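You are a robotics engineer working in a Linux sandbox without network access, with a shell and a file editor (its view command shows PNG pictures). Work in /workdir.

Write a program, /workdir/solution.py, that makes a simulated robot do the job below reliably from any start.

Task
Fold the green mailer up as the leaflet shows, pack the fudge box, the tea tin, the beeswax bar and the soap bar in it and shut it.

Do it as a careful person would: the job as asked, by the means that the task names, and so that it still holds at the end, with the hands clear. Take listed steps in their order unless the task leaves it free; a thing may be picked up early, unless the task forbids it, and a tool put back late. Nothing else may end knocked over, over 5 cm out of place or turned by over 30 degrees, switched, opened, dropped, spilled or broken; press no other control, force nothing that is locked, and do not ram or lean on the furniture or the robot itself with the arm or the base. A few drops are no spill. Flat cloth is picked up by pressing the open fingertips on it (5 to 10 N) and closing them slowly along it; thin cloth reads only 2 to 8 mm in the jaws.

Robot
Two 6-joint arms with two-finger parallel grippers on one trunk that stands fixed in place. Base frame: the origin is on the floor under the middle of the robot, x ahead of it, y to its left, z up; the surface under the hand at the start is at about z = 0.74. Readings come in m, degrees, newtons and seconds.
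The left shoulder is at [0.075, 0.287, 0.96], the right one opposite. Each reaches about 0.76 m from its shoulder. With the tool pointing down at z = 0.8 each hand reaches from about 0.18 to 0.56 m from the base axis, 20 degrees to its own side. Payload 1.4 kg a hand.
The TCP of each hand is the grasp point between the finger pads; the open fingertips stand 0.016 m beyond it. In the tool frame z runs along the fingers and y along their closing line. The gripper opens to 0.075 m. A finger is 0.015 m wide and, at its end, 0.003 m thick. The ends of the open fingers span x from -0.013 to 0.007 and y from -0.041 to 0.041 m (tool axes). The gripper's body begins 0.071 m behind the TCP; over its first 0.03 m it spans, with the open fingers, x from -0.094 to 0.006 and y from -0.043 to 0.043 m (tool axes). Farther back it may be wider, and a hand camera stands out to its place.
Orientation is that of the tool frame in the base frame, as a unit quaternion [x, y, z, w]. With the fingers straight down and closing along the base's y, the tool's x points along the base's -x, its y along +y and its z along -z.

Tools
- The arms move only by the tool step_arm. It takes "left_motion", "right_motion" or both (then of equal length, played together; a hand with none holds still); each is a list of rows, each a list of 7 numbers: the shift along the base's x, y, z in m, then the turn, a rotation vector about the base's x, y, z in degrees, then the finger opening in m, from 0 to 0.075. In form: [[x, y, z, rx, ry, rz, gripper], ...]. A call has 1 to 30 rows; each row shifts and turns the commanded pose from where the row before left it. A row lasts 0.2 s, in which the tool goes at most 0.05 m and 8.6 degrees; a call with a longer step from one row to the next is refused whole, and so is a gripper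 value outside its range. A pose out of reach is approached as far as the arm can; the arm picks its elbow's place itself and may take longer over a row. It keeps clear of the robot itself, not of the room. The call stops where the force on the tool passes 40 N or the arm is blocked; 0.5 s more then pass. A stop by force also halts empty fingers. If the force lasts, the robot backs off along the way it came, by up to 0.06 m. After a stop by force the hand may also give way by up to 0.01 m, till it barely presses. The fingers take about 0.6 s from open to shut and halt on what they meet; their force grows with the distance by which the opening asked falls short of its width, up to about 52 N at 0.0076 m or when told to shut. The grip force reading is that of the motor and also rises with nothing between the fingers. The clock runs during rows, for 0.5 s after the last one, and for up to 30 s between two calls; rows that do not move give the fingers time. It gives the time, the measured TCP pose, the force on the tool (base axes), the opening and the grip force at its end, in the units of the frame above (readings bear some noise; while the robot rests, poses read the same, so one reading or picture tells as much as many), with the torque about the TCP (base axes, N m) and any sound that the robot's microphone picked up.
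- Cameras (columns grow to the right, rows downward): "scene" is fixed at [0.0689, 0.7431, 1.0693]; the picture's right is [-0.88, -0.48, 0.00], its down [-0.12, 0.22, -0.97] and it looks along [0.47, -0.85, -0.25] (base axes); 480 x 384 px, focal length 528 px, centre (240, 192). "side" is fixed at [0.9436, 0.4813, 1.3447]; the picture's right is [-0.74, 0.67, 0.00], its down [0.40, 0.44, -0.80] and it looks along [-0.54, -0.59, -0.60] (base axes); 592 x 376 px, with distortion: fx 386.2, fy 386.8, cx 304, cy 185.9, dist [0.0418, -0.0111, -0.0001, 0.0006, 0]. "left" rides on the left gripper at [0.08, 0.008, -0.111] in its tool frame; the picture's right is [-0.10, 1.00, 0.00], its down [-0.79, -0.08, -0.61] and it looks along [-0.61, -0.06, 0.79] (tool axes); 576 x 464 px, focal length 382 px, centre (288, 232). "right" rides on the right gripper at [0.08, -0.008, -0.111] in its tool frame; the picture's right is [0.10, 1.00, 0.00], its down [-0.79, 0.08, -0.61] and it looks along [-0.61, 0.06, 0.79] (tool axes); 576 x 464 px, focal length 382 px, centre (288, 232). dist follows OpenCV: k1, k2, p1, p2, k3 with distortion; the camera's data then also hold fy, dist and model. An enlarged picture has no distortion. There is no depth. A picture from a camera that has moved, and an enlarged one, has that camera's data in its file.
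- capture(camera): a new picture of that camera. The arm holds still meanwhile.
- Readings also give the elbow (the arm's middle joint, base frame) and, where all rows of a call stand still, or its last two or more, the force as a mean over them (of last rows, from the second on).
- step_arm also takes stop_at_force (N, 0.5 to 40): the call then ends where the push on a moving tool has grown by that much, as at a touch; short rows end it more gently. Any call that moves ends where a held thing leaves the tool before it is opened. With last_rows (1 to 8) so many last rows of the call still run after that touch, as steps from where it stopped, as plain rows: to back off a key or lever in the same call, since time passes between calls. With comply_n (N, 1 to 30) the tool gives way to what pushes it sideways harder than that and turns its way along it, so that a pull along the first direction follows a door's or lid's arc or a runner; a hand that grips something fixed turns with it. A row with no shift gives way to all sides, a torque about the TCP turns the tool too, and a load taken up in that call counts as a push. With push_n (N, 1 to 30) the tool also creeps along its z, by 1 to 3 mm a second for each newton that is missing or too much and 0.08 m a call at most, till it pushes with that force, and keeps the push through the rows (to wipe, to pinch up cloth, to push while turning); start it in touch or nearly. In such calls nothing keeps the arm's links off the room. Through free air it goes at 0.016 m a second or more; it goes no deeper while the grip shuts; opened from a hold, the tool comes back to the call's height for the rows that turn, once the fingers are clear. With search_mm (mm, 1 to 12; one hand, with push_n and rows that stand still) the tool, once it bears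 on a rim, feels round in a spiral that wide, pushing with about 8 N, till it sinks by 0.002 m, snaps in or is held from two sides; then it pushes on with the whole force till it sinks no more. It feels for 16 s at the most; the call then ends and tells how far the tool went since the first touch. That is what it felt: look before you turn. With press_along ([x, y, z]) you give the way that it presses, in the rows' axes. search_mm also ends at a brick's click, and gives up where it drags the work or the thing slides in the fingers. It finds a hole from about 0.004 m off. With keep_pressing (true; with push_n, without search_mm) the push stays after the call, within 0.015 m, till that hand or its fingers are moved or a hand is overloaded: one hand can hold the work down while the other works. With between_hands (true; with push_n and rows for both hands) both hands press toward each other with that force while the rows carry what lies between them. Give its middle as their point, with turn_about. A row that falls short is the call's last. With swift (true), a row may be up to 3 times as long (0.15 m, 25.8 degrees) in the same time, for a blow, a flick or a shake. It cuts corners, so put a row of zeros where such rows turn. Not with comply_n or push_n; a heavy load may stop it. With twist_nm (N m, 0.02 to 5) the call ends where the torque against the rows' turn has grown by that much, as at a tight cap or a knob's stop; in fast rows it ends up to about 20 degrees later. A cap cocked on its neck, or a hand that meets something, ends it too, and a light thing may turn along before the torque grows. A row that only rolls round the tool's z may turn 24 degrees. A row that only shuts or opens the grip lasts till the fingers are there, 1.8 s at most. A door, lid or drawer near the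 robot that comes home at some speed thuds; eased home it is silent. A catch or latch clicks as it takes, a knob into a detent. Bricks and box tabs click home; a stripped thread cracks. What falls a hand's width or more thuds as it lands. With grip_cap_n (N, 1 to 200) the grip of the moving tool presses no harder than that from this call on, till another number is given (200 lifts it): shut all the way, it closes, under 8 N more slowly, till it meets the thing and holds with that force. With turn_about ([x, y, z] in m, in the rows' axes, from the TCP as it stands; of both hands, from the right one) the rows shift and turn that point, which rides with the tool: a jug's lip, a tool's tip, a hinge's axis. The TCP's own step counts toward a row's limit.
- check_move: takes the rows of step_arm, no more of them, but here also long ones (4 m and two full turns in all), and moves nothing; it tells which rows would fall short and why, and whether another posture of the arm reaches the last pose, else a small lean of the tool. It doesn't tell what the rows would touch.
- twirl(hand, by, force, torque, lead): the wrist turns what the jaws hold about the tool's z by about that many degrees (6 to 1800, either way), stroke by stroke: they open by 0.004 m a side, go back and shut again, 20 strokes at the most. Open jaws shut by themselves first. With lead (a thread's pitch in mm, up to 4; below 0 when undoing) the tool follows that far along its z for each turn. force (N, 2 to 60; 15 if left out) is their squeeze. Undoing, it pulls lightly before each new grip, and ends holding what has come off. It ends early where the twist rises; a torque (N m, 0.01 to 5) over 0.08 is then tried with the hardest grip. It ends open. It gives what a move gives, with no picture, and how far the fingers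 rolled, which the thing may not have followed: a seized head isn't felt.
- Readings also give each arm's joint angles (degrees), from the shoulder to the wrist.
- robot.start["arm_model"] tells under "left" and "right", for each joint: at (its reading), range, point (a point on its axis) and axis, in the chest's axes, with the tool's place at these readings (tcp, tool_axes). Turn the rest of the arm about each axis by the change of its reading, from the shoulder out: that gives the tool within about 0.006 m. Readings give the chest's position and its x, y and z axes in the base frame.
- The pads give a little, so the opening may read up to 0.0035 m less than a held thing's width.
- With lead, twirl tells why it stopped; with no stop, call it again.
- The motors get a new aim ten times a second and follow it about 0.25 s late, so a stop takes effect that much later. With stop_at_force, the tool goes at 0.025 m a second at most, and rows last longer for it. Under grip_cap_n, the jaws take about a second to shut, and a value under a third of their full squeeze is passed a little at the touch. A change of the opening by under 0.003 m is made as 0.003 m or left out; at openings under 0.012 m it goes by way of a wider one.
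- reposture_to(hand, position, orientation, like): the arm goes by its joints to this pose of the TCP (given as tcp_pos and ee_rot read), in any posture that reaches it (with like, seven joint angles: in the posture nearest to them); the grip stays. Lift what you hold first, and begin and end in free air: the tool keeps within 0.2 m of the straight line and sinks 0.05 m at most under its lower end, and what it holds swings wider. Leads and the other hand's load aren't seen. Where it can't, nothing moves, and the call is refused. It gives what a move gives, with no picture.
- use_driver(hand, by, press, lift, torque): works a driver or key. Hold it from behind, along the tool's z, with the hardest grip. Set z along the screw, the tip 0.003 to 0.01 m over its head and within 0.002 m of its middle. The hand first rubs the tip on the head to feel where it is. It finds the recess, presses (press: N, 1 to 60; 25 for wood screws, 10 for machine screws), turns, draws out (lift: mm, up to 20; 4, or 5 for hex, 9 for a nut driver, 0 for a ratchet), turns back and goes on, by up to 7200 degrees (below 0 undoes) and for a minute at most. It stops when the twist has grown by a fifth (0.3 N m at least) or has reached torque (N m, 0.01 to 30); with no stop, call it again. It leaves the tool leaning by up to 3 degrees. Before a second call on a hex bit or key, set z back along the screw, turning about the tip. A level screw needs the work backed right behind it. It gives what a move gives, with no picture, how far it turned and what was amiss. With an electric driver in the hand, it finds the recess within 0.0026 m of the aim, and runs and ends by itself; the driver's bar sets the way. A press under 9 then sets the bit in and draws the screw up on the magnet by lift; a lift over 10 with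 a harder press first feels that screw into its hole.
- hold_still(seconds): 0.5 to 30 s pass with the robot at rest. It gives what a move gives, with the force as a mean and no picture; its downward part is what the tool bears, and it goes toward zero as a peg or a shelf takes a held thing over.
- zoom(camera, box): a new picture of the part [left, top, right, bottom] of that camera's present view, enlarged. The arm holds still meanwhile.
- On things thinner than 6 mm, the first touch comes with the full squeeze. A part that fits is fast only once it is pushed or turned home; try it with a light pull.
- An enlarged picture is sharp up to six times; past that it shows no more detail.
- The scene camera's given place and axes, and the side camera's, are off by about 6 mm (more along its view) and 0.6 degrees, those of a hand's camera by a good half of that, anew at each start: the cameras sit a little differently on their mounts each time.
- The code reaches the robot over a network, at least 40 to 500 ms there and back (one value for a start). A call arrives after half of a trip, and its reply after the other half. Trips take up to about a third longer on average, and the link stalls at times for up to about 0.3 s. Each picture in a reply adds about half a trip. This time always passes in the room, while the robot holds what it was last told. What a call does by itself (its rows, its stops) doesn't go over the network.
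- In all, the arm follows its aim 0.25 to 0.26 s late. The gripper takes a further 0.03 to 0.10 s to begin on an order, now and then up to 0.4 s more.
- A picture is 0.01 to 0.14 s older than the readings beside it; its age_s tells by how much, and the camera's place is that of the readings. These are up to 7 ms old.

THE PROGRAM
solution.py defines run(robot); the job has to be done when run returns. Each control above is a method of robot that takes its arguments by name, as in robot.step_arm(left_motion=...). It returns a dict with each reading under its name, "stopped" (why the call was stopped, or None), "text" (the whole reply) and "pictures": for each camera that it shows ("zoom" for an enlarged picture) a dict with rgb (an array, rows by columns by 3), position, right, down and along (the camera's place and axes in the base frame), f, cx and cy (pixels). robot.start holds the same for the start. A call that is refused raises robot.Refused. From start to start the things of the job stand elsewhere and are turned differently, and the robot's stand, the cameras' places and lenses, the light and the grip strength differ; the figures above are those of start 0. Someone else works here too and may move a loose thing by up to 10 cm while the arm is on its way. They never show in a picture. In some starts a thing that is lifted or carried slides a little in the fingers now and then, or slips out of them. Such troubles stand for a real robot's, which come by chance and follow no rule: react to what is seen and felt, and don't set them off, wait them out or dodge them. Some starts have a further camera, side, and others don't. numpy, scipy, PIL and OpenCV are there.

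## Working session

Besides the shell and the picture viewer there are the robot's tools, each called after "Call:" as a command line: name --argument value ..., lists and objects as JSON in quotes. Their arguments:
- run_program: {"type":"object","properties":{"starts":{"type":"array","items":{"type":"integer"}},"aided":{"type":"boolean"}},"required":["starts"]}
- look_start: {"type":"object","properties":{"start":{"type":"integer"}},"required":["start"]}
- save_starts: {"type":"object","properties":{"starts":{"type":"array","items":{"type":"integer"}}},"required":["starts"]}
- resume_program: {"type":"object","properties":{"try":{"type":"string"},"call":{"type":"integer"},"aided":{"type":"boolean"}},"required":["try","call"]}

Start 0 reads:
time_s: 0.0
left_tcp_pos: [0.2599, 0.0837, 0.989]
left_ee_rot: [0.003, 1.0, -0.004, 0.002]
left_ft_force: [0.1, 0.1, -0.9]
left_torque: [-0.01, 0.01, -0.01]
left_finger_gap: 0.075
left_gripper_force: 0.1
left_joint angles: [41.5, 11.3, 0.0, 90.0, 78.1, 89.8, 41.2]
left_elbow: [0.1139, 0.2519, 1.219]
right_tcp_pos: [0.3651, -0.2228, 0.9522]
right_ee_rot: [0.0, 1.0, 0.004, 0.001]
right_ft_force: [0.2, -0.3, -0.2]
right_torque: [0.01, 0.01, 0.02]
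right_finger_gap: 0.075
right_gripper_force: 0.0
right_joint angles: [12.4, 18.9, 0.0, 88.8, 72.1, 89.7, 12.3]
right_elbow: [0.163, -0.2781, 1.21]
chest position: [-0.0001, -0.0001, 0.9601]
chest axes: [[1.0, -0.0004, 0.0], [0.0004, 1.0, 0.0], [0.0, 0.0, 1.0]]
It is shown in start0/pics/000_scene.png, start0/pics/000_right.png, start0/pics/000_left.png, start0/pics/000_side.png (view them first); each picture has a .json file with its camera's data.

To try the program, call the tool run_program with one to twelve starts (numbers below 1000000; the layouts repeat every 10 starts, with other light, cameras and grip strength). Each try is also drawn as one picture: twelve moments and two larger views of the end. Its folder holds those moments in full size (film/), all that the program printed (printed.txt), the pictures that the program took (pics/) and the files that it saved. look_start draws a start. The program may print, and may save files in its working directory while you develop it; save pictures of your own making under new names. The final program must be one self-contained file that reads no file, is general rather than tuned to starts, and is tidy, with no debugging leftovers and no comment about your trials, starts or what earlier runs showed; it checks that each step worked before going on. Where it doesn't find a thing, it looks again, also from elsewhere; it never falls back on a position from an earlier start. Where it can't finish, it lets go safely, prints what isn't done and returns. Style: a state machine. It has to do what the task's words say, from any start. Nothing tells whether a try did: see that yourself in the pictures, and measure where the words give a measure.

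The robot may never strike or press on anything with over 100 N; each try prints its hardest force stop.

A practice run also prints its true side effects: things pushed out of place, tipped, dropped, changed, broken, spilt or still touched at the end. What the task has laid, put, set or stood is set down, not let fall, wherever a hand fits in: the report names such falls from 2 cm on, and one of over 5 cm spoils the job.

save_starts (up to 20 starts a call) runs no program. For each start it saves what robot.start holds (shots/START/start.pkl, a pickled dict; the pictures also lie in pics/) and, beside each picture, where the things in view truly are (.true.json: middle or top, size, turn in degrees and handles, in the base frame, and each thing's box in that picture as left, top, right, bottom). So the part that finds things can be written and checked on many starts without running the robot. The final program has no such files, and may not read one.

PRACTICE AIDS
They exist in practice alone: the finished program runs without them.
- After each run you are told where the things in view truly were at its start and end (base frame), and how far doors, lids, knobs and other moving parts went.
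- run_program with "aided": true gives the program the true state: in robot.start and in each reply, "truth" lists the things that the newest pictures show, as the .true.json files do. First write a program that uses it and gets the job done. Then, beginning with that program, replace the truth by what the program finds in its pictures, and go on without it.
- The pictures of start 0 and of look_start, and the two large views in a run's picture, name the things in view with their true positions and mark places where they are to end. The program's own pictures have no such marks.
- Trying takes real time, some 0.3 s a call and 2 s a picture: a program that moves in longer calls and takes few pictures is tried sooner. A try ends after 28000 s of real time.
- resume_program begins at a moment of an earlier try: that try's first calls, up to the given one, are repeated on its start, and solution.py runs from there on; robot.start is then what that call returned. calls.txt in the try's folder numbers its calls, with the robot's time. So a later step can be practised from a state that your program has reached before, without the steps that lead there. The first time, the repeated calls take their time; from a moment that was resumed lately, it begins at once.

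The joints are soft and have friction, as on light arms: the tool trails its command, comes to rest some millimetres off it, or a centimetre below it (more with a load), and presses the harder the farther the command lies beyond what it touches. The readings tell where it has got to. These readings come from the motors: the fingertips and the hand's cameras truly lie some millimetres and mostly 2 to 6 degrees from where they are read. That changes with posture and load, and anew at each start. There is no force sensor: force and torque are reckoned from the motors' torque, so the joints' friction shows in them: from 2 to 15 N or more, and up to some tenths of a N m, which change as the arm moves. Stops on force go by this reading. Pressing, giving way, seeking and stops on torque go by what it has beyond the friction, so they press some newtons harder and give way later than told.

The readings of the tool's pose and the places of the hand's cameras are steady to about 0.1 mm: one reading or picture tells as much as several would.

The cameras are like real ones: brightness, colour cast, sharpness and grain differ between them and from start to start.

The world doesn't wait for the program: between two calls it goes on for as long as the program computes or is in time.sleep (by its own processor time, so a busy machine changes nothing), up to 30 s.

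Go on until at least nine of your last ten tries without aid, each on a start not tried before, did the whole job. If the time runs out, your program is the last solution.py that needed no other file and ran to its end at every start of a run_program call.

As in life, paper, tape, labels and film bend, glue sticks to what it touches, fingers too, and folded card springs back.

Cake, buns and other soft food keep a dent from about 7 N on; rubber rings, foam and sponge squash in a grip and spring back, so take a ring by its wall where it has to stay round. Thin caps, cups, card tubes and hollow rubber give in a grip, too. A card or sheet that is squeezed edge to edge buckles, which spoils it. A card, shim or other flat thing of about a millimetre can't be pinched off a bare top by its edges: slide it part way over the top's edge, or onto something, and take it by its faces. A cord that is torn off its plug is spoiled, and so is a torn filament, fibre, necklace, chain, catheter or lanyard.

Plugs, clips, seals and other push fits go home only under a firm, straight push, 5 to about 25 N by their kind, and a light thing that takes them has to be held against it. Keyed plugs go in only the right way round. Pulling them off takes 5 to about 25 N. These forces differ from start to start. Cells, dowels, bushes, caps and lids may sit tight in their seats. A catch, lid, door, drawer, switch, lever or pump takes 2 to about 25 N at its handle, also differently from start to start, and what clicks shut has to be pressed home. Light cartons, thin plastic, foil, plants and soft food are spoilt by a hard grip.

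```bash
cd /workdir; ls -laR . | head -50; cat start0/pics/*.json
```

```text
.:
total 16
drwxr-xr-x  4 agent agent 4096 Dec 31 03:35 .
drwxr-xr-x 22 root  root  4096 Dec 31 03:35 ..
drwxr-xr-x  2 agent agent 4096 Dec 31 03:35 pics
drwxr-xr-x  3 agent agent 4096 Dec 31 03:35 start0

./pics:
total 8
drwxr-xr-x 2 agent agent 4096 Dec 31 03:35 .
drwxr-xr-x 4 agent agent 4096 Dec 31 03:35 ..

./start0:
total 12
drwxr-xr-x 3 agent agent 4096 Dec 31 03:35 .
drwxr-xr-x 4 agent agent 4096 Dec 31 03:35 ..
drwxr-xr-x 2 agent agent 4096 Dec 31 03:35 pics

./start0/pics:
total 1392
drwxr-xr-x 2 agent agent   4096 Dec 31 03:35 .
drwxr-xr-x 3 agent agent   4096 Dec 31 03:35 ..
-rw-r--r-- 1 agent agent    198 Jan  1  1970 000_left.json
-rw-r--r-- 1 agent agent 367225 Jan  1  1970 000_left.png
-rw-r--r-- 1 agent agent    196 Jan  1  1970 000_right.json
-rw-r--r-- 1 agent agent 369139 Jan  1  1970 000_right.png
-rw-r--r-- 1 agent agent    199 Jan  1  1970 000_scene.json
-rw-r--r-- 1 agent agent 280511 Jan  1  1970 000_scene.png
-rw-r--r-- 1 agent agent    276 Jan  1  1970 000_side.json
-rw-r--r-- 1 agent agent 373744 Jan  1  1970 000_side.png
{"position": [0.179, 0.0934, 1.1001], "right": [0.1029, 0.9946, -0.0093], "down": [0.784, -0.0754, 0.6161], "along": [0.6122, -0.0707, -0.7876], "f": 382.5, "cx": 288.0, "cy": 232.0, "age_s": 0.029}{"position": [0.286, -0.2306, 1.0622], "right": [-0.0973, 0.9952, 0.005], "down": [0.7856, 0.0736, 0.6143], "along": [0.611, 0.0637, -0.7891], "f": 382.5, "cx": 288.0, "cy": 232.0, "age_s": 0.037}{"position": [0.0689, 0.7431, 1.0693], "right": [-0.8754, -0.4834, 0.0], "down": [-0.1202, 0.2178, -0.9686], "along": [0.4682, -0.8479, -0.2488], "f": 527.5, "cx": 240.0, "cy": 192.0, "age_s": 0.079}{"position": [0.9436, 0.4813, 1.3447], "right": [-0.7419, 0.6705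, 0.0], "down": [0.4011, 0.4438, -0.8013], "along": [-0.5373, -0.5945, -0.5982], "f": 386.2, "cx": 304.0, "cy": 185.9, "fy": 386.8, "dist": [0.0418, -0.0111, -0.0001, 0.0006, 0], "model": "radial", "age_s": 0.08}
```

View /workdir/start0/pics/000_scene.png

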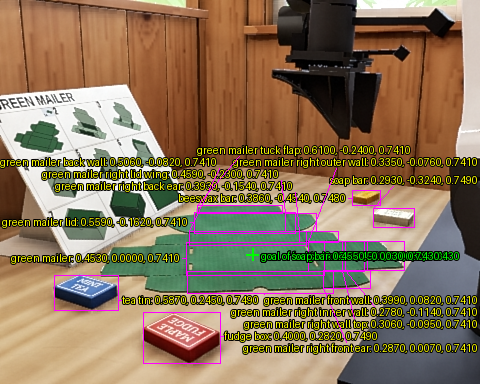

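View /workdir/start0/pics/000_right.png

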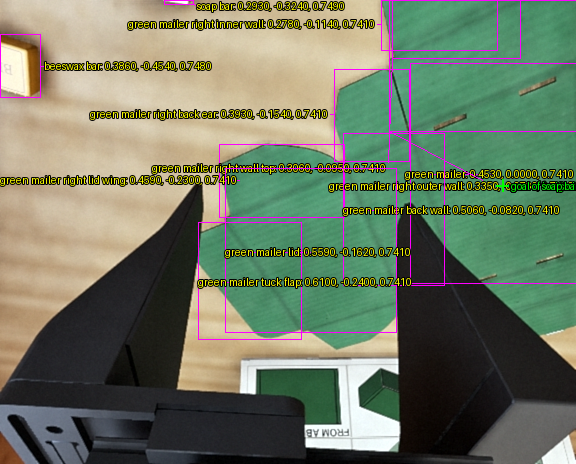

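View /workdir/start0/pics/000_left.png

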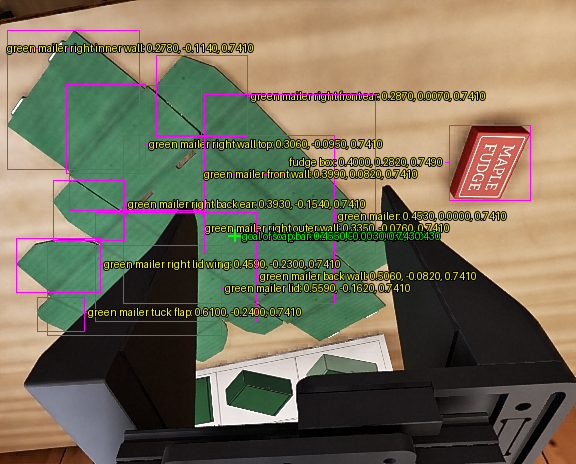

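View /workdir/start0/pics/000_side.png

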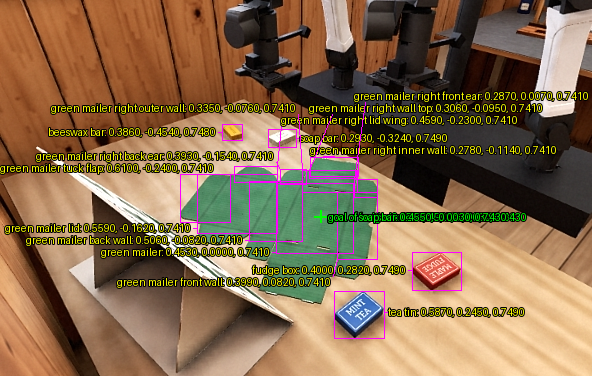

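Call:
save_starts --starts '[0,1,2,3,4,5,6,7,8,9]'

```text
shots/0: start.pkl, pics/000_scene.true.json, pics/000_right.true.json, pics/000_left.true.json, pics/000_side.true.json
shots/1: start.pkl, pics/000_scene.true.json, pics/000_right.true.json, pics/000_left.true.json, pics/000_side.true.json
shots/2: start.pkl, pics/000_scene.true.json, pics/000_right.true.json, pics/000_left.true.json, pics/000_side.true.json
shots/3: start.pkl, pics/000_scene.true.json, pics/000_right.true.json, pics/000_left.true.json, pics/000_side.true.json
shots/4: start.pkl, pics/000_scene.true.json, pics/000_right.true.json, pics/000_left.true.json, pics/000_side.true.json
shots/5: start.pkl, pics/000_scene.true.json, pics/000_right.true.json, pics/000_left.true.json, pics/000_side.true.json
shots/6: start.pkl, pics/000_scene.true.json, pics/000_right.true.json, pics/000_left.true.json, pics/000_side.true.json
shots/7: start.pkl, pics/000_scene.true.json, pics/000_right.true.json, pics/000_left.true.json, pics/000_side.true.json
shots/8: start.pkl, pics/000_scene.true.json, pics/000_right.true.json, pics/000_left.true.json, pics/000_side.true.json
shots/9: start.pkl, pics/000_scene.true.json, pics/000_right.true.json, pics/000_left.true.json, pics/000_side.true.json
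```

```bash
cd /workdir; nproc; free -g; python3 -c "import numpy,scipy,cv2,PIL,sys;print(sys.version,numpy.__version__,scipy.__version__,cv2.__version__)"; pip list 2>/dev/null | head -50
```

```text
2
               total        used        free      shared  buff/cache   available
Mem:               3           0           3           0           0           3
Swap:              0           0           0
3.13.15 (main, Aug  5 2026, 12:25:43) [GCC 15.3.0] 2.3.5 1.16.1 4.12.0
```

```bash
cd /workdir; ls -R shots/0; python3 -c "
import pickle,json
d=pickle.load(open('shots/0/start.pkl','rb'))
for k,v in d.items():
    if k=='pictures':
        for c,p in v.items(): print(c,{a:(b if a!='rgb' else b.shape) for a,b in p.items()})
    else: print(k,repr(v))
"; for c in scene left right side; do echo; echo $c; cat shots/0/pics/000_$c.true.json; done
```

```text
shots/0:
pics
start.pkl

shots/0/pics:
000_left.json
000_left.png
000_left.true.json
000_right.json
000_right.png
000_right.true.json
000_scene.json
000_scene.png
000_scene.true.json
000_side.json
000_side.png
000_side.true.json
stopped None
text 'time_s: 0.0\nleft_tcp_pos: [0.2599, 0.0837, 0.989]\nleft_ee_rot: [0.003, 1.0, -0.004, 0.002]\nleft_ft_force: [0.1, 0.1, -0.9]\nleft_torque: [-0.01, 0.01, -0.01]\nleft_finger_gap: 0.075\nleft_gripper_force: 0.1\nleft_joint angles: [41.5, 11.3, 0.0, 90.0, 78.1, 89.8, 41.2]\nleft_elbow: [0.1139, 0.2519, 1.219]\nright_tcp_pos: [0.3651, -0.2228, 0.9522]\nright_ee_rot: [0.0, 1.0, 0.004, 0.001]\nright_ft_force: [0.2, -0.3, -0.2]\nright_torque: [0.01, 0.01, 0.02]\nright_finger_gap: 0.075\nright_gripper_force: 0.0\nright_joint angles: [12.4, 18.9, 0.0, 88.8, 72.1, 89.7, 12.3]\nright_elbow: [0.163, -0.2781, 1.21]\nchest position: [-0.0001, -0.0001, 0.9601]\nchest axes: [[1.0, -0.0004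, 0.0], [0.0004, 1.0, 0.0], [0.0, 0.0, 1.0]]'
time_s 0.0
left_tcp_pos [0.2599, 0.0837, 0.989]
left_ee_rot [0.003, 1.0, -0.004, 0.002]
left_ft_force [0.1, 0.1, -0.9]
left_torque [-0.01, 0.01, -0.01]
left_finger_gap 0.075
left_gripper_force 0.1
left_joint angles [41.5, 11.3, 0.0, 90.0, 78.1, 89.8, 41.2]
left_elbow [0.1139, 0.2519, 1.219]
right_tcp_pos [0.3651, -0.2228, 0.9522]
right_ee_rot [0.0, 1.0, 0.004, 0.001]
right_ft_force [0.2, -0.3, -0.2]
right_torque [0.01, 0.01, 0.02]
right_finger_gap 0.075
right_gripper_force 0.0
right_joint angles [12.4, 18.9, 0.0, 88.8, 72.1, 89.7, 12.3]
right_elbow [0.163, -0.2781, 1.21]
chest position [-0.0001, -0.0001, 0.9601]
chest axes [[1.0, -0.0004, 0.0], [0.0004, 1.0, 0.0], [0.0, 0.0, 1.0]]
scene {'position': array([0.0689, 0.7431, 1.0693]), 'right': array([-0.8754, -0.4834,  0.    ]), 'down': array([-0.1202,  0.2178, -0.9686]), 'along': array([ 0.4682, -0.8479, -0.2488]), 'f': 527.5, 'cx': 240.0, 'cy': 192.0, 'age_s': 0.079, 'rgb': (384, 480, 3)}
right {'position': array([ 0.286 , -0.2306,  1.0622]), 'right': array([-0.0973,  0.9952,  0.005 ]), 'down': array([0.7856, 0.0736, 0.6143]), 'along': array([ 0.611 ,  0.0637, -0.7891]), 'f': 382.5, 'cx': 288.0, 'cy': 232.0, 'age_s': 0.037, 'rgb': (464, 576, 3)}
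left {'position': array([0.179 , 0.0934, 1.1001]), 'right': array([ 0.1029,  0.9946, -0.0093]), 'down': array([ 0.784 , -0.0754,  0.6161]), 'along': array([ 0.6122, -0.0707, -0.7876]), 'f': 382.5, 'cx': 288.0, 'cy': 232.0, 'age_s': 0.029, 'rgb': (464, 576, 3)}
side {'position': array([0.9436, 0.4813, 1.3447]), 'right': array([-0.7419,  0.6705,  0.    ]), 'down': array([ 0.4011,  0.4438, -0.8013]), 'along': array([-0.5373, -0.5945, -0.5982]), 'f': 386.2, 'cx': 304.0, 'cy': 185.9, 'fy': 386.8, 'dist': array([ 0.0418, -0.0111, -0.0001,  0.0006,  0.    ]), 'model': 'radial', 'age_s': 0.08, 'rgb': (376, 592, 3)}
arm_model {'left': {'at': [41.47, 11.33, 0.0, 90.04, 78.13, 89.78, 41.23], 'range': [[-148.0, 173.0], [-88.0, 118.0], [0.0, 0.0], [2.0, 175.0], [-88.0, 88.0], [2.0, 178.0], [-118.0, 118.0]], 'point': [[0.06, 0.3, -0.0409], [0.075, 0.2867, 0.0], [0.075, 0.2867, 0.0], [0.1138, 0.2524, 0.2589], [0.3027, 0.0855, 0.2694], [0.3328, 0.0589, 0.1958], [0.3033, 0.0848, 0.1601]], 'axis': [[0.0, 0.0, -1.0], [0.6622, 0.7493, 0.0], [0.0, 0.0, 0.0], [0.6622, 0.7493, 0.0], [0.6622, 0.7493, 0.0], [0.7493, -0.6622, 0.0089], [-0.0042, 0.0087, 1.0]], 'slides': [False, False, False, False, False, False, False], 'tcp': [0.2599, 0.0838, 0.0289], 'tool_axes': [[-1.0, 0.0041, -0.0042], [0.0042, 1.0, -0.0087], [0.0042, -0.0087, -1.0]]}, 'right': {'at': [12.35, 18.87, 0.0, 88.83, 72.11, 89.68, 12.28], 'range': [[-148.0, 173.0], [-88.0, 118.0], [0.0, 0.0], [2.0, 175.0], [-88.0, 88.0], [2.0, 178.0], [-118.0, 118.0]], 'point': [[0.06, -0.3, -0.0409], [0.0795, -0.2957, 0.0], [0.0795, -0.2957, 0.0], [0.1629, -0.2774, 0.2498], [0.4088, -0.2236, 0.2325], [0.4476, -0.2151, 0.1586], [0.4091, -0.2234, 0.1232]], 'axis': [[0.0, 0.0, 1.0], [-0.2139, 0.9769, 0.0], [0.0, 0.0, 0.0], [-0.2139, 0.9769, 0.0], [-0.2139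, 0.9769, 0.0], [-0.9769, -0.2139, -0.0033], [0.002, 0.0062, -1.0]], 'slides': [False, False, False, False, False, False, False], 'tcp': [0.3653, -0.2226, -0.0079], 'tool_axes': [[-1.0, -0.0012, -0.002], [-0.0012, 1.0, 0.0062], [0.002, 0.0062, -1.0]]}}

scene
{"time_s": 0.0, "things": [{"name": "green mailer", "centre": [0.453, 0.0, 0.741], "size": [0.216, 0.133, 0.003], "yaw": -147.0, "tilt": 0, "foot_top_z": [0.74, 0.743], "box": [186, 242, 324, 275]}, {"name": "fudge box", "centre": [0.4, 0.282, 0.749], "size": [0.078, 0.052, 0.018], "yaw": -10.0, "tilt": 0, "foot_top_z": [0.74, 0.758], "box": [143, 312, 220, 363]}, {"name": "green mailer inside", "top": [0.455, -0.003, 0.743], "size": [0.172, 0.106], "yaw": -147.0}, {"name": "tea tin", "centre": [0.587, 0.245, 0.749], "size": [0.074, 0.05, 0.018], "yaw": 179.0, "tilt": 0, "foot_top_z": [0.74, 0.758], "box": [54, 275, 118, 310]}, {"name": "beeswax bar", "centre": [0.386, -0.454, 0.748], "size": [0.07, 0.036, 0.017], "yaw": -100.0, "tilt": 0, "foot_top_z": [0.74, 0.757], "box": [352, 190, 380, 205]}, {"name": "soap bar", "centre": [0.293, -0.324, 0.749], "size": [0.072, 0.046, 0.018], "yaw": 179.0, "tilt": 0, "foot_top_z": [0.74, 0.758], "box": [373, 208, 414, 227]}, {"name": "green mailer right back ear", "centre": [0.393, -0.154, 0.741], "handles": [[0.37, -0.165, 0.741]], "moves": "turns", "axis": [-0.55, 0.84, 0.0], "pivot": [0.419, -0.14, 0.741], "now": 0.0, "shut_open": [90.0, 0.0], "box": [299, 231, 338, 242]}, {"name": "green mailer right lid wing", "centre": [0.459, -0.23, 0.741], "handles": [[0.448, -0.254, 0.741]], "moves": "turns", "axis": [-0.55, 0.84, 0.0], "pivot": [0.477, -0.214, 0.741], "now": 0.0, "shut_open": [90.0, 0.0], "box": [285, 213, 316, 231]}, {"name": "green mailer right inner wall", "centre":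 [0.278, -0.114, 0.741], "handles": [[0.258, -0.127, 0.741]], "moves": "turns", "axis": [-0.55, 0.84, 0.0], "pivot": [0.304, -0.097, 0.741], "now": 0.0, "shut_open": [90.0, 0.0], "box": [345, 241, 404, 270]}, {"name": "green mailer right wall top", "centre": [0.306, -0.095, 0.741], "moves": "turns", "axis": [-0.55, 0.84, 0.0], "pivot": [0.309, -0.094, 0.741], "now": 0.0, "shut_open": [90.0, 0.0], "box": [342, 241, 367, 270]}, {"name": "green mailer right front ear", "centre": [0.287, 0.007, 0.741], "handles": [[0.268, -0.009, 0.741]], "moves": "turns", "axis": [-0.55, 0.84, 0.0], "pivot": [0.311, 0.025, 0.741], "now": -0.0, "shut_open": [90.0, 0.0], "box": [323, 270, 370, 288]}, {"name": "green mailer right outer wall", "centre": [0.335, -0.076, 0.741], "moves": "turns", "axis": [-0.55, 0.84, 0.0], "pivot": [0.362, -0.059, 0.741], "now": 0.0, "shut_open": [90.0, 0.0], "box": [308, 241, 364, 271]}, {"name": "green mailer front wall", "centre": [0.399, 0.082, 0.741], "moves": "turns", "axis": [0.84, 0.55, 0.0], "pivot": [0.416, 0.056, 0.741], "now": 0.0, "shut_open": [90.0, 0.0], "box": [187, 271, 333, 293]}, {"name": "green mailer back wall", "centre": [0.506, -0.082, 0.741], "moves": "turns", "axis": [-0.84, -0.55, 0.0], "pivot": [0.489, -0.055, 0.741], "now": -0.0, "shut_open": [90.0, 0.0], "box": [189, 231, 306, 245]}, {"name": "green mailer lid", "centre": [0.559, -0.162, 0.741], "moves": "turns", "axis": [-0.84, -0.55, 0.0], "pivot": [0.524, -0.108, 0.741], "now": 0.0, "shut_open": [90.0, 0.0], "box": [194, 212, 295, 233]}, {"name": "green mailer tuck flap", "centre": [0.61, -0.24, 0.741], "handles": [[0.621, -0.256, 0.741]], "moves": "turns", "axis": [-0.84, -0.55, 0.0], "pivot": [0.595, -0.216, 0.741], "now": -0.0, "shut_open": [90.0, 0.0], "box": [197, 205, 282, 213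]}]}
left
{"time_s": 0.0, "things": [{"name": "green mailer", "centre": [0.453, 0.0, 0.741], "size": [0.216, 0.133, 0.003], "yaw": -147.0, "tilt": 0, "foot_top_z": [0.74, 0.743], "box": [123, 135, 334, 303]}, {"name": "fudge box", "centre": [0.4, 0.282, 0.749], "size": [0.078, 0.052, 0.018], "yaw": -10.0, "tilt": 0, "foot_top_z": [0.74, 0.758], "box": [449, 125, 530, 200]}, {"name": "green mailer inside", "top": [0.455, -0.003, 0.743], "size": [0.172, 0.106], "yaw": -147.0}, {"name": "tea tin", "centre": [0.587, 0.245, 0.749], "size": [0.074, 0.05, 0.018], "yaw": 179.0, "tilt": 0, "foot_top_z": [0.74, 0.758]}, {"name": "beeswax bar", "centre": [0.386, -0.454, 0.748], "size": [0.07, 0.036, 0.017], "yaw": -100.0, "tilt": 0, "foot_top_z": [0.74, 0.757]}, {"name": "soap bar", "centre": [0.293, -0.324, 0.749], "size": [0.072, 0.046, 0.018], "yaw": 179.0, "tilt": 0, "foot_top_z": [0.74, 0.758]}, {"name": "green mailer right back ear", "centre": [0.393, -0.154, 0.741], "handles": [[0.37, -0.165, 0.741]], "moves": "turns", "axis": [-0.55, 0.84, 0.0], "pivot": [0.419, -0.14, 0.741], "now": 0.0, "shut_open": [90.0, 0.0], "box": [53, 180, 124, 240]}, {"name": "green mailer right lid wing", "centre": [0.459, -0.23, 0.741], "handles": [[0.448, -0.254, 0.741]], "moves": "turns", "axis": [-0.55, 0.84, 0.0], "pivot": [0.477, -0.214, 0.741], "now": 0.0, "shut_open": [90.0, 0.0], "box": [16, 238, 100, 292]}, {"name": "green mailer right inner wall", "centre": [0.278, -0.114, 0.741], "handles": [[0.258, -0.127, 0.741]], "moves": "turns", "axis": [-0.55, 0.84, 0.0], "pivot": [0.304, -0.097, 0.741], "now": 0.0, "shut_open": [90.0, 0.0], "box": [7, 30, 139, 169]}, {"name": "green mailer right wall top", "centre": [0.306, -0.095, 0.741], "moves": "turns", "axis": [-0.55, 0.84, 0.0], "pivot": [0.309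, -0.094, 0.741], "now": 0.0, "shut_open": [90.0, 0.0], "box": [66, 84, 145, 173]}, {"name": "green mailer right front ear", "centre": [0.287, 0.007, 0.741], "handles": [[0.268, -0.009, 0.741]], "moves": "turns", "axis": [-0.55, 0.84, 0.0], "pivot": [0.311, 0.025, 0.741], "now": -0.0, "shut_open": [90.0, 0.0], "box": [156, 55, 247, 136]}, {"name": "green mailer right outer wall", "centre": [0.335, -0.076, 0.741], "moves": "turns", "axis": [-0.55, 0.84, 0.0], "pivot": [0.362, -0.059, 0.741], "now": 0.0, "shut_open": [90.0, 0.0], "box": [69, 85, 201, 210]}, {"name": "green mailer front wall", "centre": [0.399, 0.082, 0.741], "moves": "turns", "axis": [0.84, 0.55, 0.0], "pivot": [0.416, 0.056, 0.741], "now": 0.0, "shut_open": [90.0, 0.0], "box": [204, 94, 375, 253]}, {"name": "green mailer back wall", "centre": [0.506, -0.082, 0.741], "moves": "turns", "axis": [-0.84, -0.55, 0.0], "pivot": [0.489, -0.055, 0.741], "now": -0.0, "shut_open": [90.0, 0.0], "box": [95, 212, 256, 321]}, {"name": "green mailer lid", "centre": [0.559, -0.162, 0.741], "moves": "turns", "axis": [-0.84, -0.55, 0.0], "pivot": [0.524, -0.108, 0.741], "now": 0.0, "shut_open": [90.0, 0.0], "box": [47, 245, 221, 335]}, {"name": "green mailer tuck flap", "centre": [0.61, -0.24, 0.741], "handles": [[0.621, -0.256, 0.741]], "moves": "turns", "axis": [-0.84, -0.55, 0.0], "pivot": [0.595, -0.216, 0.741], "now": -0.0, "shut_open": [90.0, 0.0], "box": [37, 297, 84, 331]}]}
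right
{"time_s": 0.0, "things": [{"name": "green mailer", "centre": [0.453, 0.0, 0.741], "size": [0.216, 0.133, 0.003], "yaw": -147.0, "tilt": 0, "foot_top_z": [0.74, 0.743], "box": [410, 63, 576, 283]}, {"name": "fudge box", "centre": [0.4, 0.282, 0.749], "size": [0.078, 0.052, 0.018], "yaw": -10.0, "tilt": 0, "foot_top_z": [0.74, 0.758]}, {"name": "green mailer inside", "top": [0.455, -0.003, 0.743], "size": [0.172, 0.106], "yaw": -147.0}, {"name": "tea tin", "centre": [0.587, 0.245, 0.749], "size": [0.074, 0.05, 0.018], "yaw": 179.0, "tilt": 0, "foot_top_z": [0.74, 0.758]}, {"name": "beeswax bar", "centre": [0.386, -0.454, 0.748], "size": [0.07, 0.036, 0.017], "yaw": -100.0, "tilt": 0, "foot_top_z": [0.74, 0.757], "box": [0, 34, 40, 97]}, {"name": "soap bar", "centre": [0.293, -0.324, 0.749], "size": [0.072, 0.046, 0.018], "yaw": 179.0, "tilt": 0, "foot_top_z": [0.74, 0.758], "box": [164, 0, 193, 4]}, {"name": "green mailer right back ear", "centre": [0.393, -0.154, 0.741], "handles": [[0.37, -0.165, 0.741]], "moves": "turns", "axis": [-0.55, 0.84, 0.0], "pivot": [0.419, -0.14, 0.741], "now": 0.0, "shut_open": [90.0, 0.0], "box": [334, 69, 409, 161]}, {"name": "green mailer right lid wing", "centre": [0.459, -0.23, 0.741], "handles": [[0.448, -0.254, 0.741]], "moves": "turns", "axis": [-0.55, 0.84, 0.0], "pivot": [0.477, -0.214, 0.741], "now": 0.0, "shut_open": [90.0, 0.0], "box": [219, 144, 344, 217]}, {"name": "green mailer right inner wall", "centre": [0.278, -0.114, 0.741], "handles": [[0.258, -0.127, 0.741]], "moves": "turns", "axis": [-0.55, 0.84, 0.0], "pivot": [0.304, -0.097, 0.741], "now": 0.0, "shut_open": [90.0, 0.0], "box": [381, 0, 497, 50]}, {"name": "green mailer right wall top", "centre": [0.306, -0.095, 0.741], "moves": "turns", "axis": [-0.55, 0.84,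 0.0], "pivot": [0.309, -0.094, 0.741], "now": 0.0, "shut_open": [90.0, 0.0], "box": [392, 0, 520, 58]}, {"name": "green mailer right front ear", "centre": [0.287, 0.007, 0.741], "handles": [[0.268, -0.009, 0.741]], "moves": "turns", "axis": [-0.55, 0.84, 0.0], "pivot": [0.311, 0.025, 0.741], "now": -0.0, "shut_open": [90.0, 0.0]}, {"name": "green mailer right outer wall", "centre": [0.335, -0.076, 0.741], "moves": "turns", "axis": [-0.55, 0.84, 0.0], "pivot": [0.362, -0.059, 0.741], "now": 0.0, "shut_open": [90.0, 0.0], "box": [389, 0, 576, 131]}, {"name": "green mailer front wall", "centre": [0.399, 0.082, 0.741], "moves": "turns", "axis": [0.84, 0.55, 0.0], "pivot": [0.416, 0.056, 0.741], "now": 0.0, "shut_open": [90.0, 0.0]}, {"name": "green mailer back wall", "centre": [0.506, -0.082, 0.741], "moves": "turns", "axis": [-0.84, -0.55, 0.0], "pivot": [0.489, -0.055, 0.741], "now": -0.0, "shut_open": [90.0, 0.0], "box": [343, 133, 444, 285]}, {"name": "green mailer lid", "centre": [0.559, -0.162, 0.741], "moves": "turns", "axis": [-0.84, -0.55, 0.0], "pivot": [0.524, -0.108, 0.741], "now": 0.0, "shut_open": [90.0, 0.0], "box": [225, 168, 396, 332]}, {"name": "green mailer tuck flap", "centre": [0.61, -0.24, 0.741], "handles": [[0.621, -0.256, 0.741]], "moves": "turns", "axis": [-0.84, -0.55, 0.0], "pivot": [0.595, -0.216, 0.741], "now": -0.0, "shut_open": [90.0, 0.0], "box": [198, 222, 301, 339]}]}
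side
{"time_s": 0.0, "things": [{"name": "green mailer", "centre": [0.453, 0.0, 0.741], "size": [0.216, 0.133, 0.003], "yaw": -147.0, "tilt": 0, "foot_top_z": [0.74, 0.743], "box": [276, 183, 353, 253]}, {"name": "fudge box", "centre": [0.4, 0.282, 0.749], "size": [0.078, 0.052, 0.018], "yaw": -10.0, "tilt": 0, "foot_top_z": [0.74, 0.758], "box": [412, 252, 461, 290]}, {"name": "green mailer inside", "top": [0.455, -0.003, 0.743], "size": [0.172, 0.106], "yaw": -147.0}, {"name": "tea tin", "centre": [0.587, 0.245, 0.749], "size": [0.074, 0.05, 0.018], "yaw": 179.0, "tilt": 0, "foot_top_z": [0.74, 0.758], "box": [334, 291, 384, 338]}, {"name": "beeswax bar", "centre": [0.386, -0.454, 0.748], "size": [0.07, 0.036, 0.017], "yaw": -100.0, "tilt": 0, "foot_top_z": [0.74, 0.757], "box": [222, 124, 242, 140]}, {"name": "soap bar", "centre": [0.293, -0.324, 0.749], "size": [0.072, 0.046, 0.018], "yaw": 179.0, "tilt": 0, "foot_top_z": [0.74, 0.758], "box": [268, 129, 296, 147]}, {"name": "green mailer right back ear", "centre": [0.393, -0.154, 0.741], "handles": [[0.37, -0.165, 0.741]], "moves": "turns", "axis": [-0.55, 0.84, 0.0], "pivot": [0.419, -0.14, 0.741], "now": 0.0, "shut_open": [90.0, 0.0], "box": [280, 169, 306, 184]}, {"name": "green mailer right lid wing", "centre": [0.459, -0.23, 0.741], "handles": [[0.448, -0.254, 0.741]], "moves": "turns", "axis": [-0.55, 0.84, 0.0], "pivot": [0.477, -0.214, 0.741], "now": 0.0, "shut_open": [90.0, 0.0], "box": [234, 166, 277, 182]}, {"name": "green mailer right inner wall", "centre": [0.278, -0.114, 0.741], "handles": [[0.258, -0.127, 0.741]], "moves": "turns", "axis": [-0.55, 0.84, 0.0], "pivot": [0.304, -0.097, 0.741], "now": 0.0, "shut_open": [90.0, 0.0], "box": [310, 157, 358, 176]}, {"name": "green mailer right wall top", "centre":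 [0.306, -0.095, 0.741], "moves": "turns", "axis": [-0.55, 0.84, 0.0], "pivot": [0.309, -0.094, 0.741], "now": 0.0, "shut_open": [90.0, 0.0], "box": [309, 170, 356, 178]}, {"name": "green mailer right front ear", "centre": [0.287, 0.007, 0.741], "handles": [[0.268, -0.009, 0.741]], "moves": "turns", "axis": [-0.55, 0.84, 0.0], "pivot": [0.311, 0.025, 0.741], "now": -0.0, "shut_open": [90.0, 0.0], "box": [354, 179, 377, 197]}, {"name": "green mailer right outer wall", "centre": [0.335, -0.076, 0.741], "moves": "turns", "axis": [-0.55, 0.84, 0.0], "pivot": [0.362, -0.059, 0.741], "now": 0.0, "shut_open": [90.0, 0.0], "box": [302, 170, 357, 192]}, {"name": "green mailer front wall", "centre": [0.399, 0.082, 0.741], "moves": "turns", "axis": [0.84, 0.55, 0.0], "pivot": [0.416, 0.056, 0.741], "now": 0.0, "shut_open": [90.0, 0.0], "box": [337, 192, 377, 259]}, {"name": "green mailer back wall", "centre": [0.506, -0.082, 0.741], "moves": "turns", "axis": [-0.84, -0.55, 0.0], "pivot": [0.489, -0.055, 0.741], "now": -0.0, "shut_open": [90.0, 0.0], "box": [249, 181, 302, 241]}, {"name": "green mailer lid", "centre": [0.559, -0.162, 0.741], "moves": "turns", "axis": [-0.84, -0.55, 0.0], "pivot": [0.524, -0.108, 0.741], "now": 0.0, "shut_open": [90.0, 0.0], "box": [197, 174, 277, 233]}, {"name": "green mailer tuck flap", "centre": [0.61, -0.24, 0.741], "handles": [[0.621, -0.256, 0.741]], "moves": "turns", "axis": [-0.84, -0.55, 0.0], "pivot": [0.595, -0.216, 0.741], "now": -0.0, "shut_open": [90.0, 0.0], "box": [180, 174, 230, 222]}]}
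```

```bash
cd /workdir; python3 -c "
import pickle,json
from PIL import Image
import numpy as np
for s in range(10):
    d=pickle.load(open(f'shots/{s}/start.pkl','rb'))
    t=json.load(open(f'shots/{s}/pics/000_scene.true.json'))['things']
    print('---',s,d['left_tcp_pos'],d['right_tcp_pos'],d['chest position'],d['chest axes'][0],list(d['pictures']))
    print('  scene',d['pictures']['scene']['position'],d['pictures']['scene']['along'],d['pictures']['scene']['f'], 'side', d['pictures'].get('side',{}).get('position'))
    for x in t:
        if 'size' in x: print('  ',x['name'],x.get('centre',x.get('top')),x['size'],x['yaw'])
    print('  ',[x['name'][13:] for x in t if 'moves' in x])
for c in ['scene','side','left','right']:
    W=Image.new('RGB',(600*4,470*3))
    for s in range(10):
        d=pickle.load(open(f'shots/{s}/start.pkl','rb'))
        if c in d['pictures']: W.paste(Image.fromarray(d['pictures'][c]['rgb']),((s%4)*600,(s//4)*470))
    W.save(f'/tmp/all_{c}.png')
"
```

```text
--- 0 [0.2599, 0.0837, 0.989] [0.3651, -0.2228, 0.9522] [-0.0001, -0.0001, 0.9601] [1.0, -0.0004, 0.0] ['scene', 'right', 'left', 'side']
  scene [0.0689 0.7431 1.0693] [ 0.4682 -0.8479 -0.2488] 527.5 side [0.9436 0.4813 1.3447]
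   green mailer [0.453, 0.0, 0.741] [0.216, 0.133, 0.003] -147.0
   fudge box [0.4, 0.282, 0.749] [0.078, 0.052, 0.018] -10.0
   green mailer inside [0.455, -0.003, 0.743] [0.172, 0.106] -147.0
   tea tin [0.587, 0.245, 0.749] [0.074, 0.05, 0.018] 179.0
   beeswax bar [0.386, -0.454, 0.748] [0.07, 0.036, 0.017] -100.0
   soap bar [0.293, -0.324, 0.749] [0.072, 0.046, 0.018] 179.0
   ['right back ear', 'right lid wing', 'right inner wall', 'right wall top', 'right front ear', 'right outer wall', 'front wall', 'back wall', 'lid', 'tuck flap']
--- 1 [0.3087, 0.2488, 0.9513] [0.27, -0.043, 0.9848] [0.0001, -0.0, 0.96] [1.0, -0.0004, 0.0] ['scene', 'right', 'left', 'side']
  scene [0.2774 0.9867 1.0832] [ 0.2444 -0.9307 -0.2723] 451.4 side [-0.1662  1.3064  1.8615]
   green mailer [0.408, 0.135, 0.741] [0.216, 0.133, 0.003] -72.0
   fudge box [0.324, 0.438, 0.749] [0.078, 0.052, 0.018] 4.0
   green mailer inside [0.412, 0.136, 0.743] [0.172, 0.106] -72.0
   tea tin [0.622, 0.458, 0.749] [0.074, 0.05, 0.018] -130.0
   beeswax bar [0.415, -0.176, 0.748] [0.07, 0.036, 0.017] -4.0
   soap bar [0.662, -0.046, 0.749] [0.072, 0.046, 0.018] 76.0
   ['left front ear', 'left outer wall', 'left wall top', 'left inner wall', 'front wall', 'right front ear', 'left back ear', 'back wall', 'right outer wall', 'right wall top']
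--- 2 [0.3205, 0.2334, 0.9513] [0.3224, -0.0814, 0.9515] [0.0001, 0.0, 0.96] [1.0, 0.0, 0.0] ['scene', 'right', 'left', 'side']
  scene [0.0451 0.8802 1.1282] [ 0.4693 -0.812  -0.347 ] 482.2 side [1.0379 0.322  1.5   ]
   green mailer [0.363, 0.098, 0.741] [0.216, 0.133, 0.003] -114.0
   fudge box [0.329, 0.464, 0.749] [0.078, 0.052, 0.018] -102.0
   green mailer inside [0.367, 0.096, 0.743] [0.172, 0.106] -114.0
   tea tin [0.615, 0.343, 0.749] [0.074, 0.05, 0.018] 96.0
   beeswax bar [0.424, -0.227, 0.748] [0.07, 0.036, 0.017] 122.0
   soap bar [0.52, -0.262, 0.749] [0.072, 0.046, 0.018] 48.0
   ['left front ear', 'right wall top', 'right inner wall', 'right outer wall', 'right back ear', 'left outer wall', 'front wall', 'left wall top', 'left inner wall', 'right front ear']
--- 3 [0.2897, 0.2635, 1.013] [0.3816, -0.4407, 0.9495] [-0.0001, -0.0, 0.96] [1.0, -0.0004, 0.0] ['scene', 'right', 'left', 'side']
  scene [0.0457 1.2632 1.1395] [ 0.3486 -0.9039 -0.248 ] 527.5 side [ 0.1319 -0.4215  1.688 ]
   green mailer [0.398, 0.118, 0.741] [0.216, 0.133, 0.003] -80.0
   fudge box [0.351, 0.486, 0.749] [0.078, 0.052, 0.018] 34.0
   green mailer inside [0.401, 0.118, 0.743] [0.172, 0.106] -80.0
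   tea tin [0.515, 0.473, 0.749] [0.074, 0.05, 0.018] 60.0
   beeswax bar [0.484, -0.254, 0.748] [0.07, 0.036, 0.017] 49.0
   soap bar [0.577, -0.142, 0.749] [0.072, 0.046, 0.018] 143.0
   ['left front ear', 'left wall top', 'left outer wall', 'left inner wall', 'front wall', 'left back ear', 'back wall', 'left lid wing', 'right front ear', 'right outer wall']
--- 4 [0.3132, 0.12, 0.9524] [0.253, -0.099, 1.0202] [0.0001, -0.0, 0.9601] [1.0, -0.0004, 0.0] ['scene', 'right', 'left', 'side']
  scene [0.0726 1.1876 1.1239] [ 0.3446 -0.9124 -0.2207] 527.5 side [ 0.28   -0.6565  1.5539]
   green mailer [0.433, -0.01, 0.741] [0.216, 0.133, 0.003] -111.0
   fudge box [0.356, 0.246, 0.749] [0.078, 0.052, 0.018] -53.0
   green mailer inside [0.436, -0.011, 0.743] [0.172, 0.106] -111.0
   tea tin [0.486, 0.392, 0.749] [0.074, 0.05, 0.018] 112.0
   beeswax bar [0.4, -0.333, 0.748] [0.07, 0.036, 0.017] -3.0
   soap bar [0.68, -0.422, 0.749] [0.072, 0.046, 0.018] 9.0
   ['left front ear', 'front wall', 'left outer wall', 'left wall top', 'right front ear', 'left inner wall', 'right outer wall', 'right wall top', 'right inner wall', 'left back ear']
--- 5 [0.3178, 0.5382, 0.9533] [0.2586, -0.0857, 1.012] [-0.0, 0.0, 0.96] [1.0, -0.0004, 0.0] ['scene', 'right', 'left', 'side']
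  scene [-0.1003 -0.7107  1.2933] [ 0.4993  0.705  -0.5037] 527.5 side [ 1.1974 -0.1453  1.573 ]
   green mailer [0.413, 0.002, 0.741] [0.216, 0.133, 0.003] -103.0
   fudge box [0.512, 0.292, 0.749] [0.078, 0.052, 0.018] -139.0
   green mailer inside [0.417, 0.001, 0.743] [0.172, 0.106] -103.0
   tea tin [0.496, 0.466, 0.749] [0.074, 0.05, 0.018] -34.0
   beeswax bar [0.314, -0.265, 0.748] [0.07, 0.036, 0.017] 77.0
   soap bar [0.372, -0.357, 0.749] [0.072, 0.046, 0.018] 9.0
   ['right front ear', 'front wall', 'right outer wall', 'right wall top', 'right inner wall', 'right back ear', 'left front ear', 'back wall', 'left outer wall', 'left inner wall']
--- 6 [0.3216, 0.0839, 0.9529] [0.2759, -0.5776, 0.9542] [-0.0003, -0.0001, 0.96] [1.0, -0.0004, 0.0] ['scene', 'right', 'left', 'side']
  scene [0.3105 1.0752 1.3398] [ 0.1737 -0.8982 -0.4037] 527.5 side [0.9041 0.2024 1.6476]
   green mailer [0.464, -0.091, 0.741] [0.216, 0.133, 0.003] -24.0
   fudge box [0.485, 0.286, 0.749] [0.078, 0.052, 0.018] 89.0
   green mailer inside [0.466, -0.087, 0.743] [0.172, 0.106] -24.0
   tea tin [0.335, 0.156, 0.749] [0.074, 0.05, 0.018] 124.0
   beeswax bar [0.448, -0.435, 0.748] [0.07, 0.036, 0.017] 170.0
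   soap bar [0.571, -0.41, 0.749] [0.072, 0.046, 0.018] 138.0
   ['left back ear', 'left lid wing', 'left inner wall', 'left wall top', 'left outer wall', 'back wall', 'lid', 'left front ear', 'tuck flap', 'front wall']
--- 7 [0.3028, 0.1425, 0.9834] [0.3077, -0.1313, 0.9527] [-0.0, -0.0001, 0.96] [1.0, 0.0, 0.0] ['scene', 'right', 'left', 'side']
  scene [0.2732 0.9398 1.0983] [ 0.2118 -0.93   -0.3004] 502.2 side [-0.1854  0.98    1.5675]
   green mailer [0.447, 0.059, 0.741] [0.216, 0.133, 0.003] -151.0
   fudge box [0.37, 0.423, 0.749] [0.078, 0.052, 0.018] -87.0
   green mailer inside [0.449, 0.055, 0.743] [0.172, 0.106] -151.0
   tea tin [0.438, 0.31, 0.749] [0.074, 0.05, 0.018] 106.0
   beeswax bar [0.401, -0.364, 0.748] [0.07, 0.036, 0.017] -67.0
   soap bar [0.297, -0.304, 0.749] [0.072, 0.046, 0.018] -134.0
   ['right back ear', 'right inner wall', 'right wall top', 'right outer wall', 'right front ear', 'right lid wing', 'front wall', 'back wall', 'lid', 'left front ear']
--- 8 [0.3118, 0.2407, 0.9825] [0.2704, -0.0278, 0.9533] [-0.0002, -0.0001, 0.9599] [1.0, -0.0004, 0.0] ['scene', 'right', 'left', 'side']
  scene [-0.0503  0.8836  1.1328] [ 0.4768 -0.8208 -0.3146] 414.9 side [0.8212 0.6155 1.5684]
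   green mailer [0.404, 0.123, 0.741] [0.216, 0.133, 0.003] -105.0
   fudge box [0.298, 0.369, 0.749] [0.078, 0.052, 0.018] 55.0
   green mailer inside [0.407, 0.122, 0.743] [0.172, 0.106] -105.0
   tea tin [0.566, 0.425, 0.749] [0.074, 0.05, 0.018] 149.0
   beeswax bar [0.502, -0.201, 0.748] [0.07, 0.036, 0.017] -163.0
   soap bar [0.307, -0.232, 0.749] [0.072, 0.046, 0.018] 124.0
   ['right front ear', 'right wall top', 'right inner wall', 'right outer wall', 'left front ear', 'front wall', 'left outer wall', 'left wall top', 'right back ear', 'left inner wall']
--- 9 [0.3466, 0.1908, 0.952] [0.3266, -0.0746, 0.9524] [-0.0001, -0.0001, 0.9598] [1.0, -0.0004, 0.0] ['scene', 'right', 'left', 'side']
  scene [0.0268 0.8155 1.2556] [ 0.5042 -0.7255 -0.4684] 527.5 side [ 0.421  -0.4645  1.6666]
   green mailer [0.428, 0.058, 0.741] [0.216, 0.133, 0.003] 146.0
   fudge box [0.338, 0.342, 0.749] [0.078, 0.052, 0.018] -99.0
   green mailer inside [0.426, 0.054, 0.743] [0.172, 0.106] 146.0
   tea tin [0.544, 0.437, 0.749] [0.074, 0.05, 0.018] 77.0
   beeswax bar [0.429, -0.282, 0.748] [0.07, 0.036, 0.017] -104.0
   soap bar [0.54, -0.233, 0.749] [0.072, 0.046, 0.018] 55.0
   ['lid', 'right front ear', 'back wall', 'right outer wall', 'right wall top', 'right inner wall', 'right lid wing', 'tuck flap', 'left lid wing', 'right back ear']
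```

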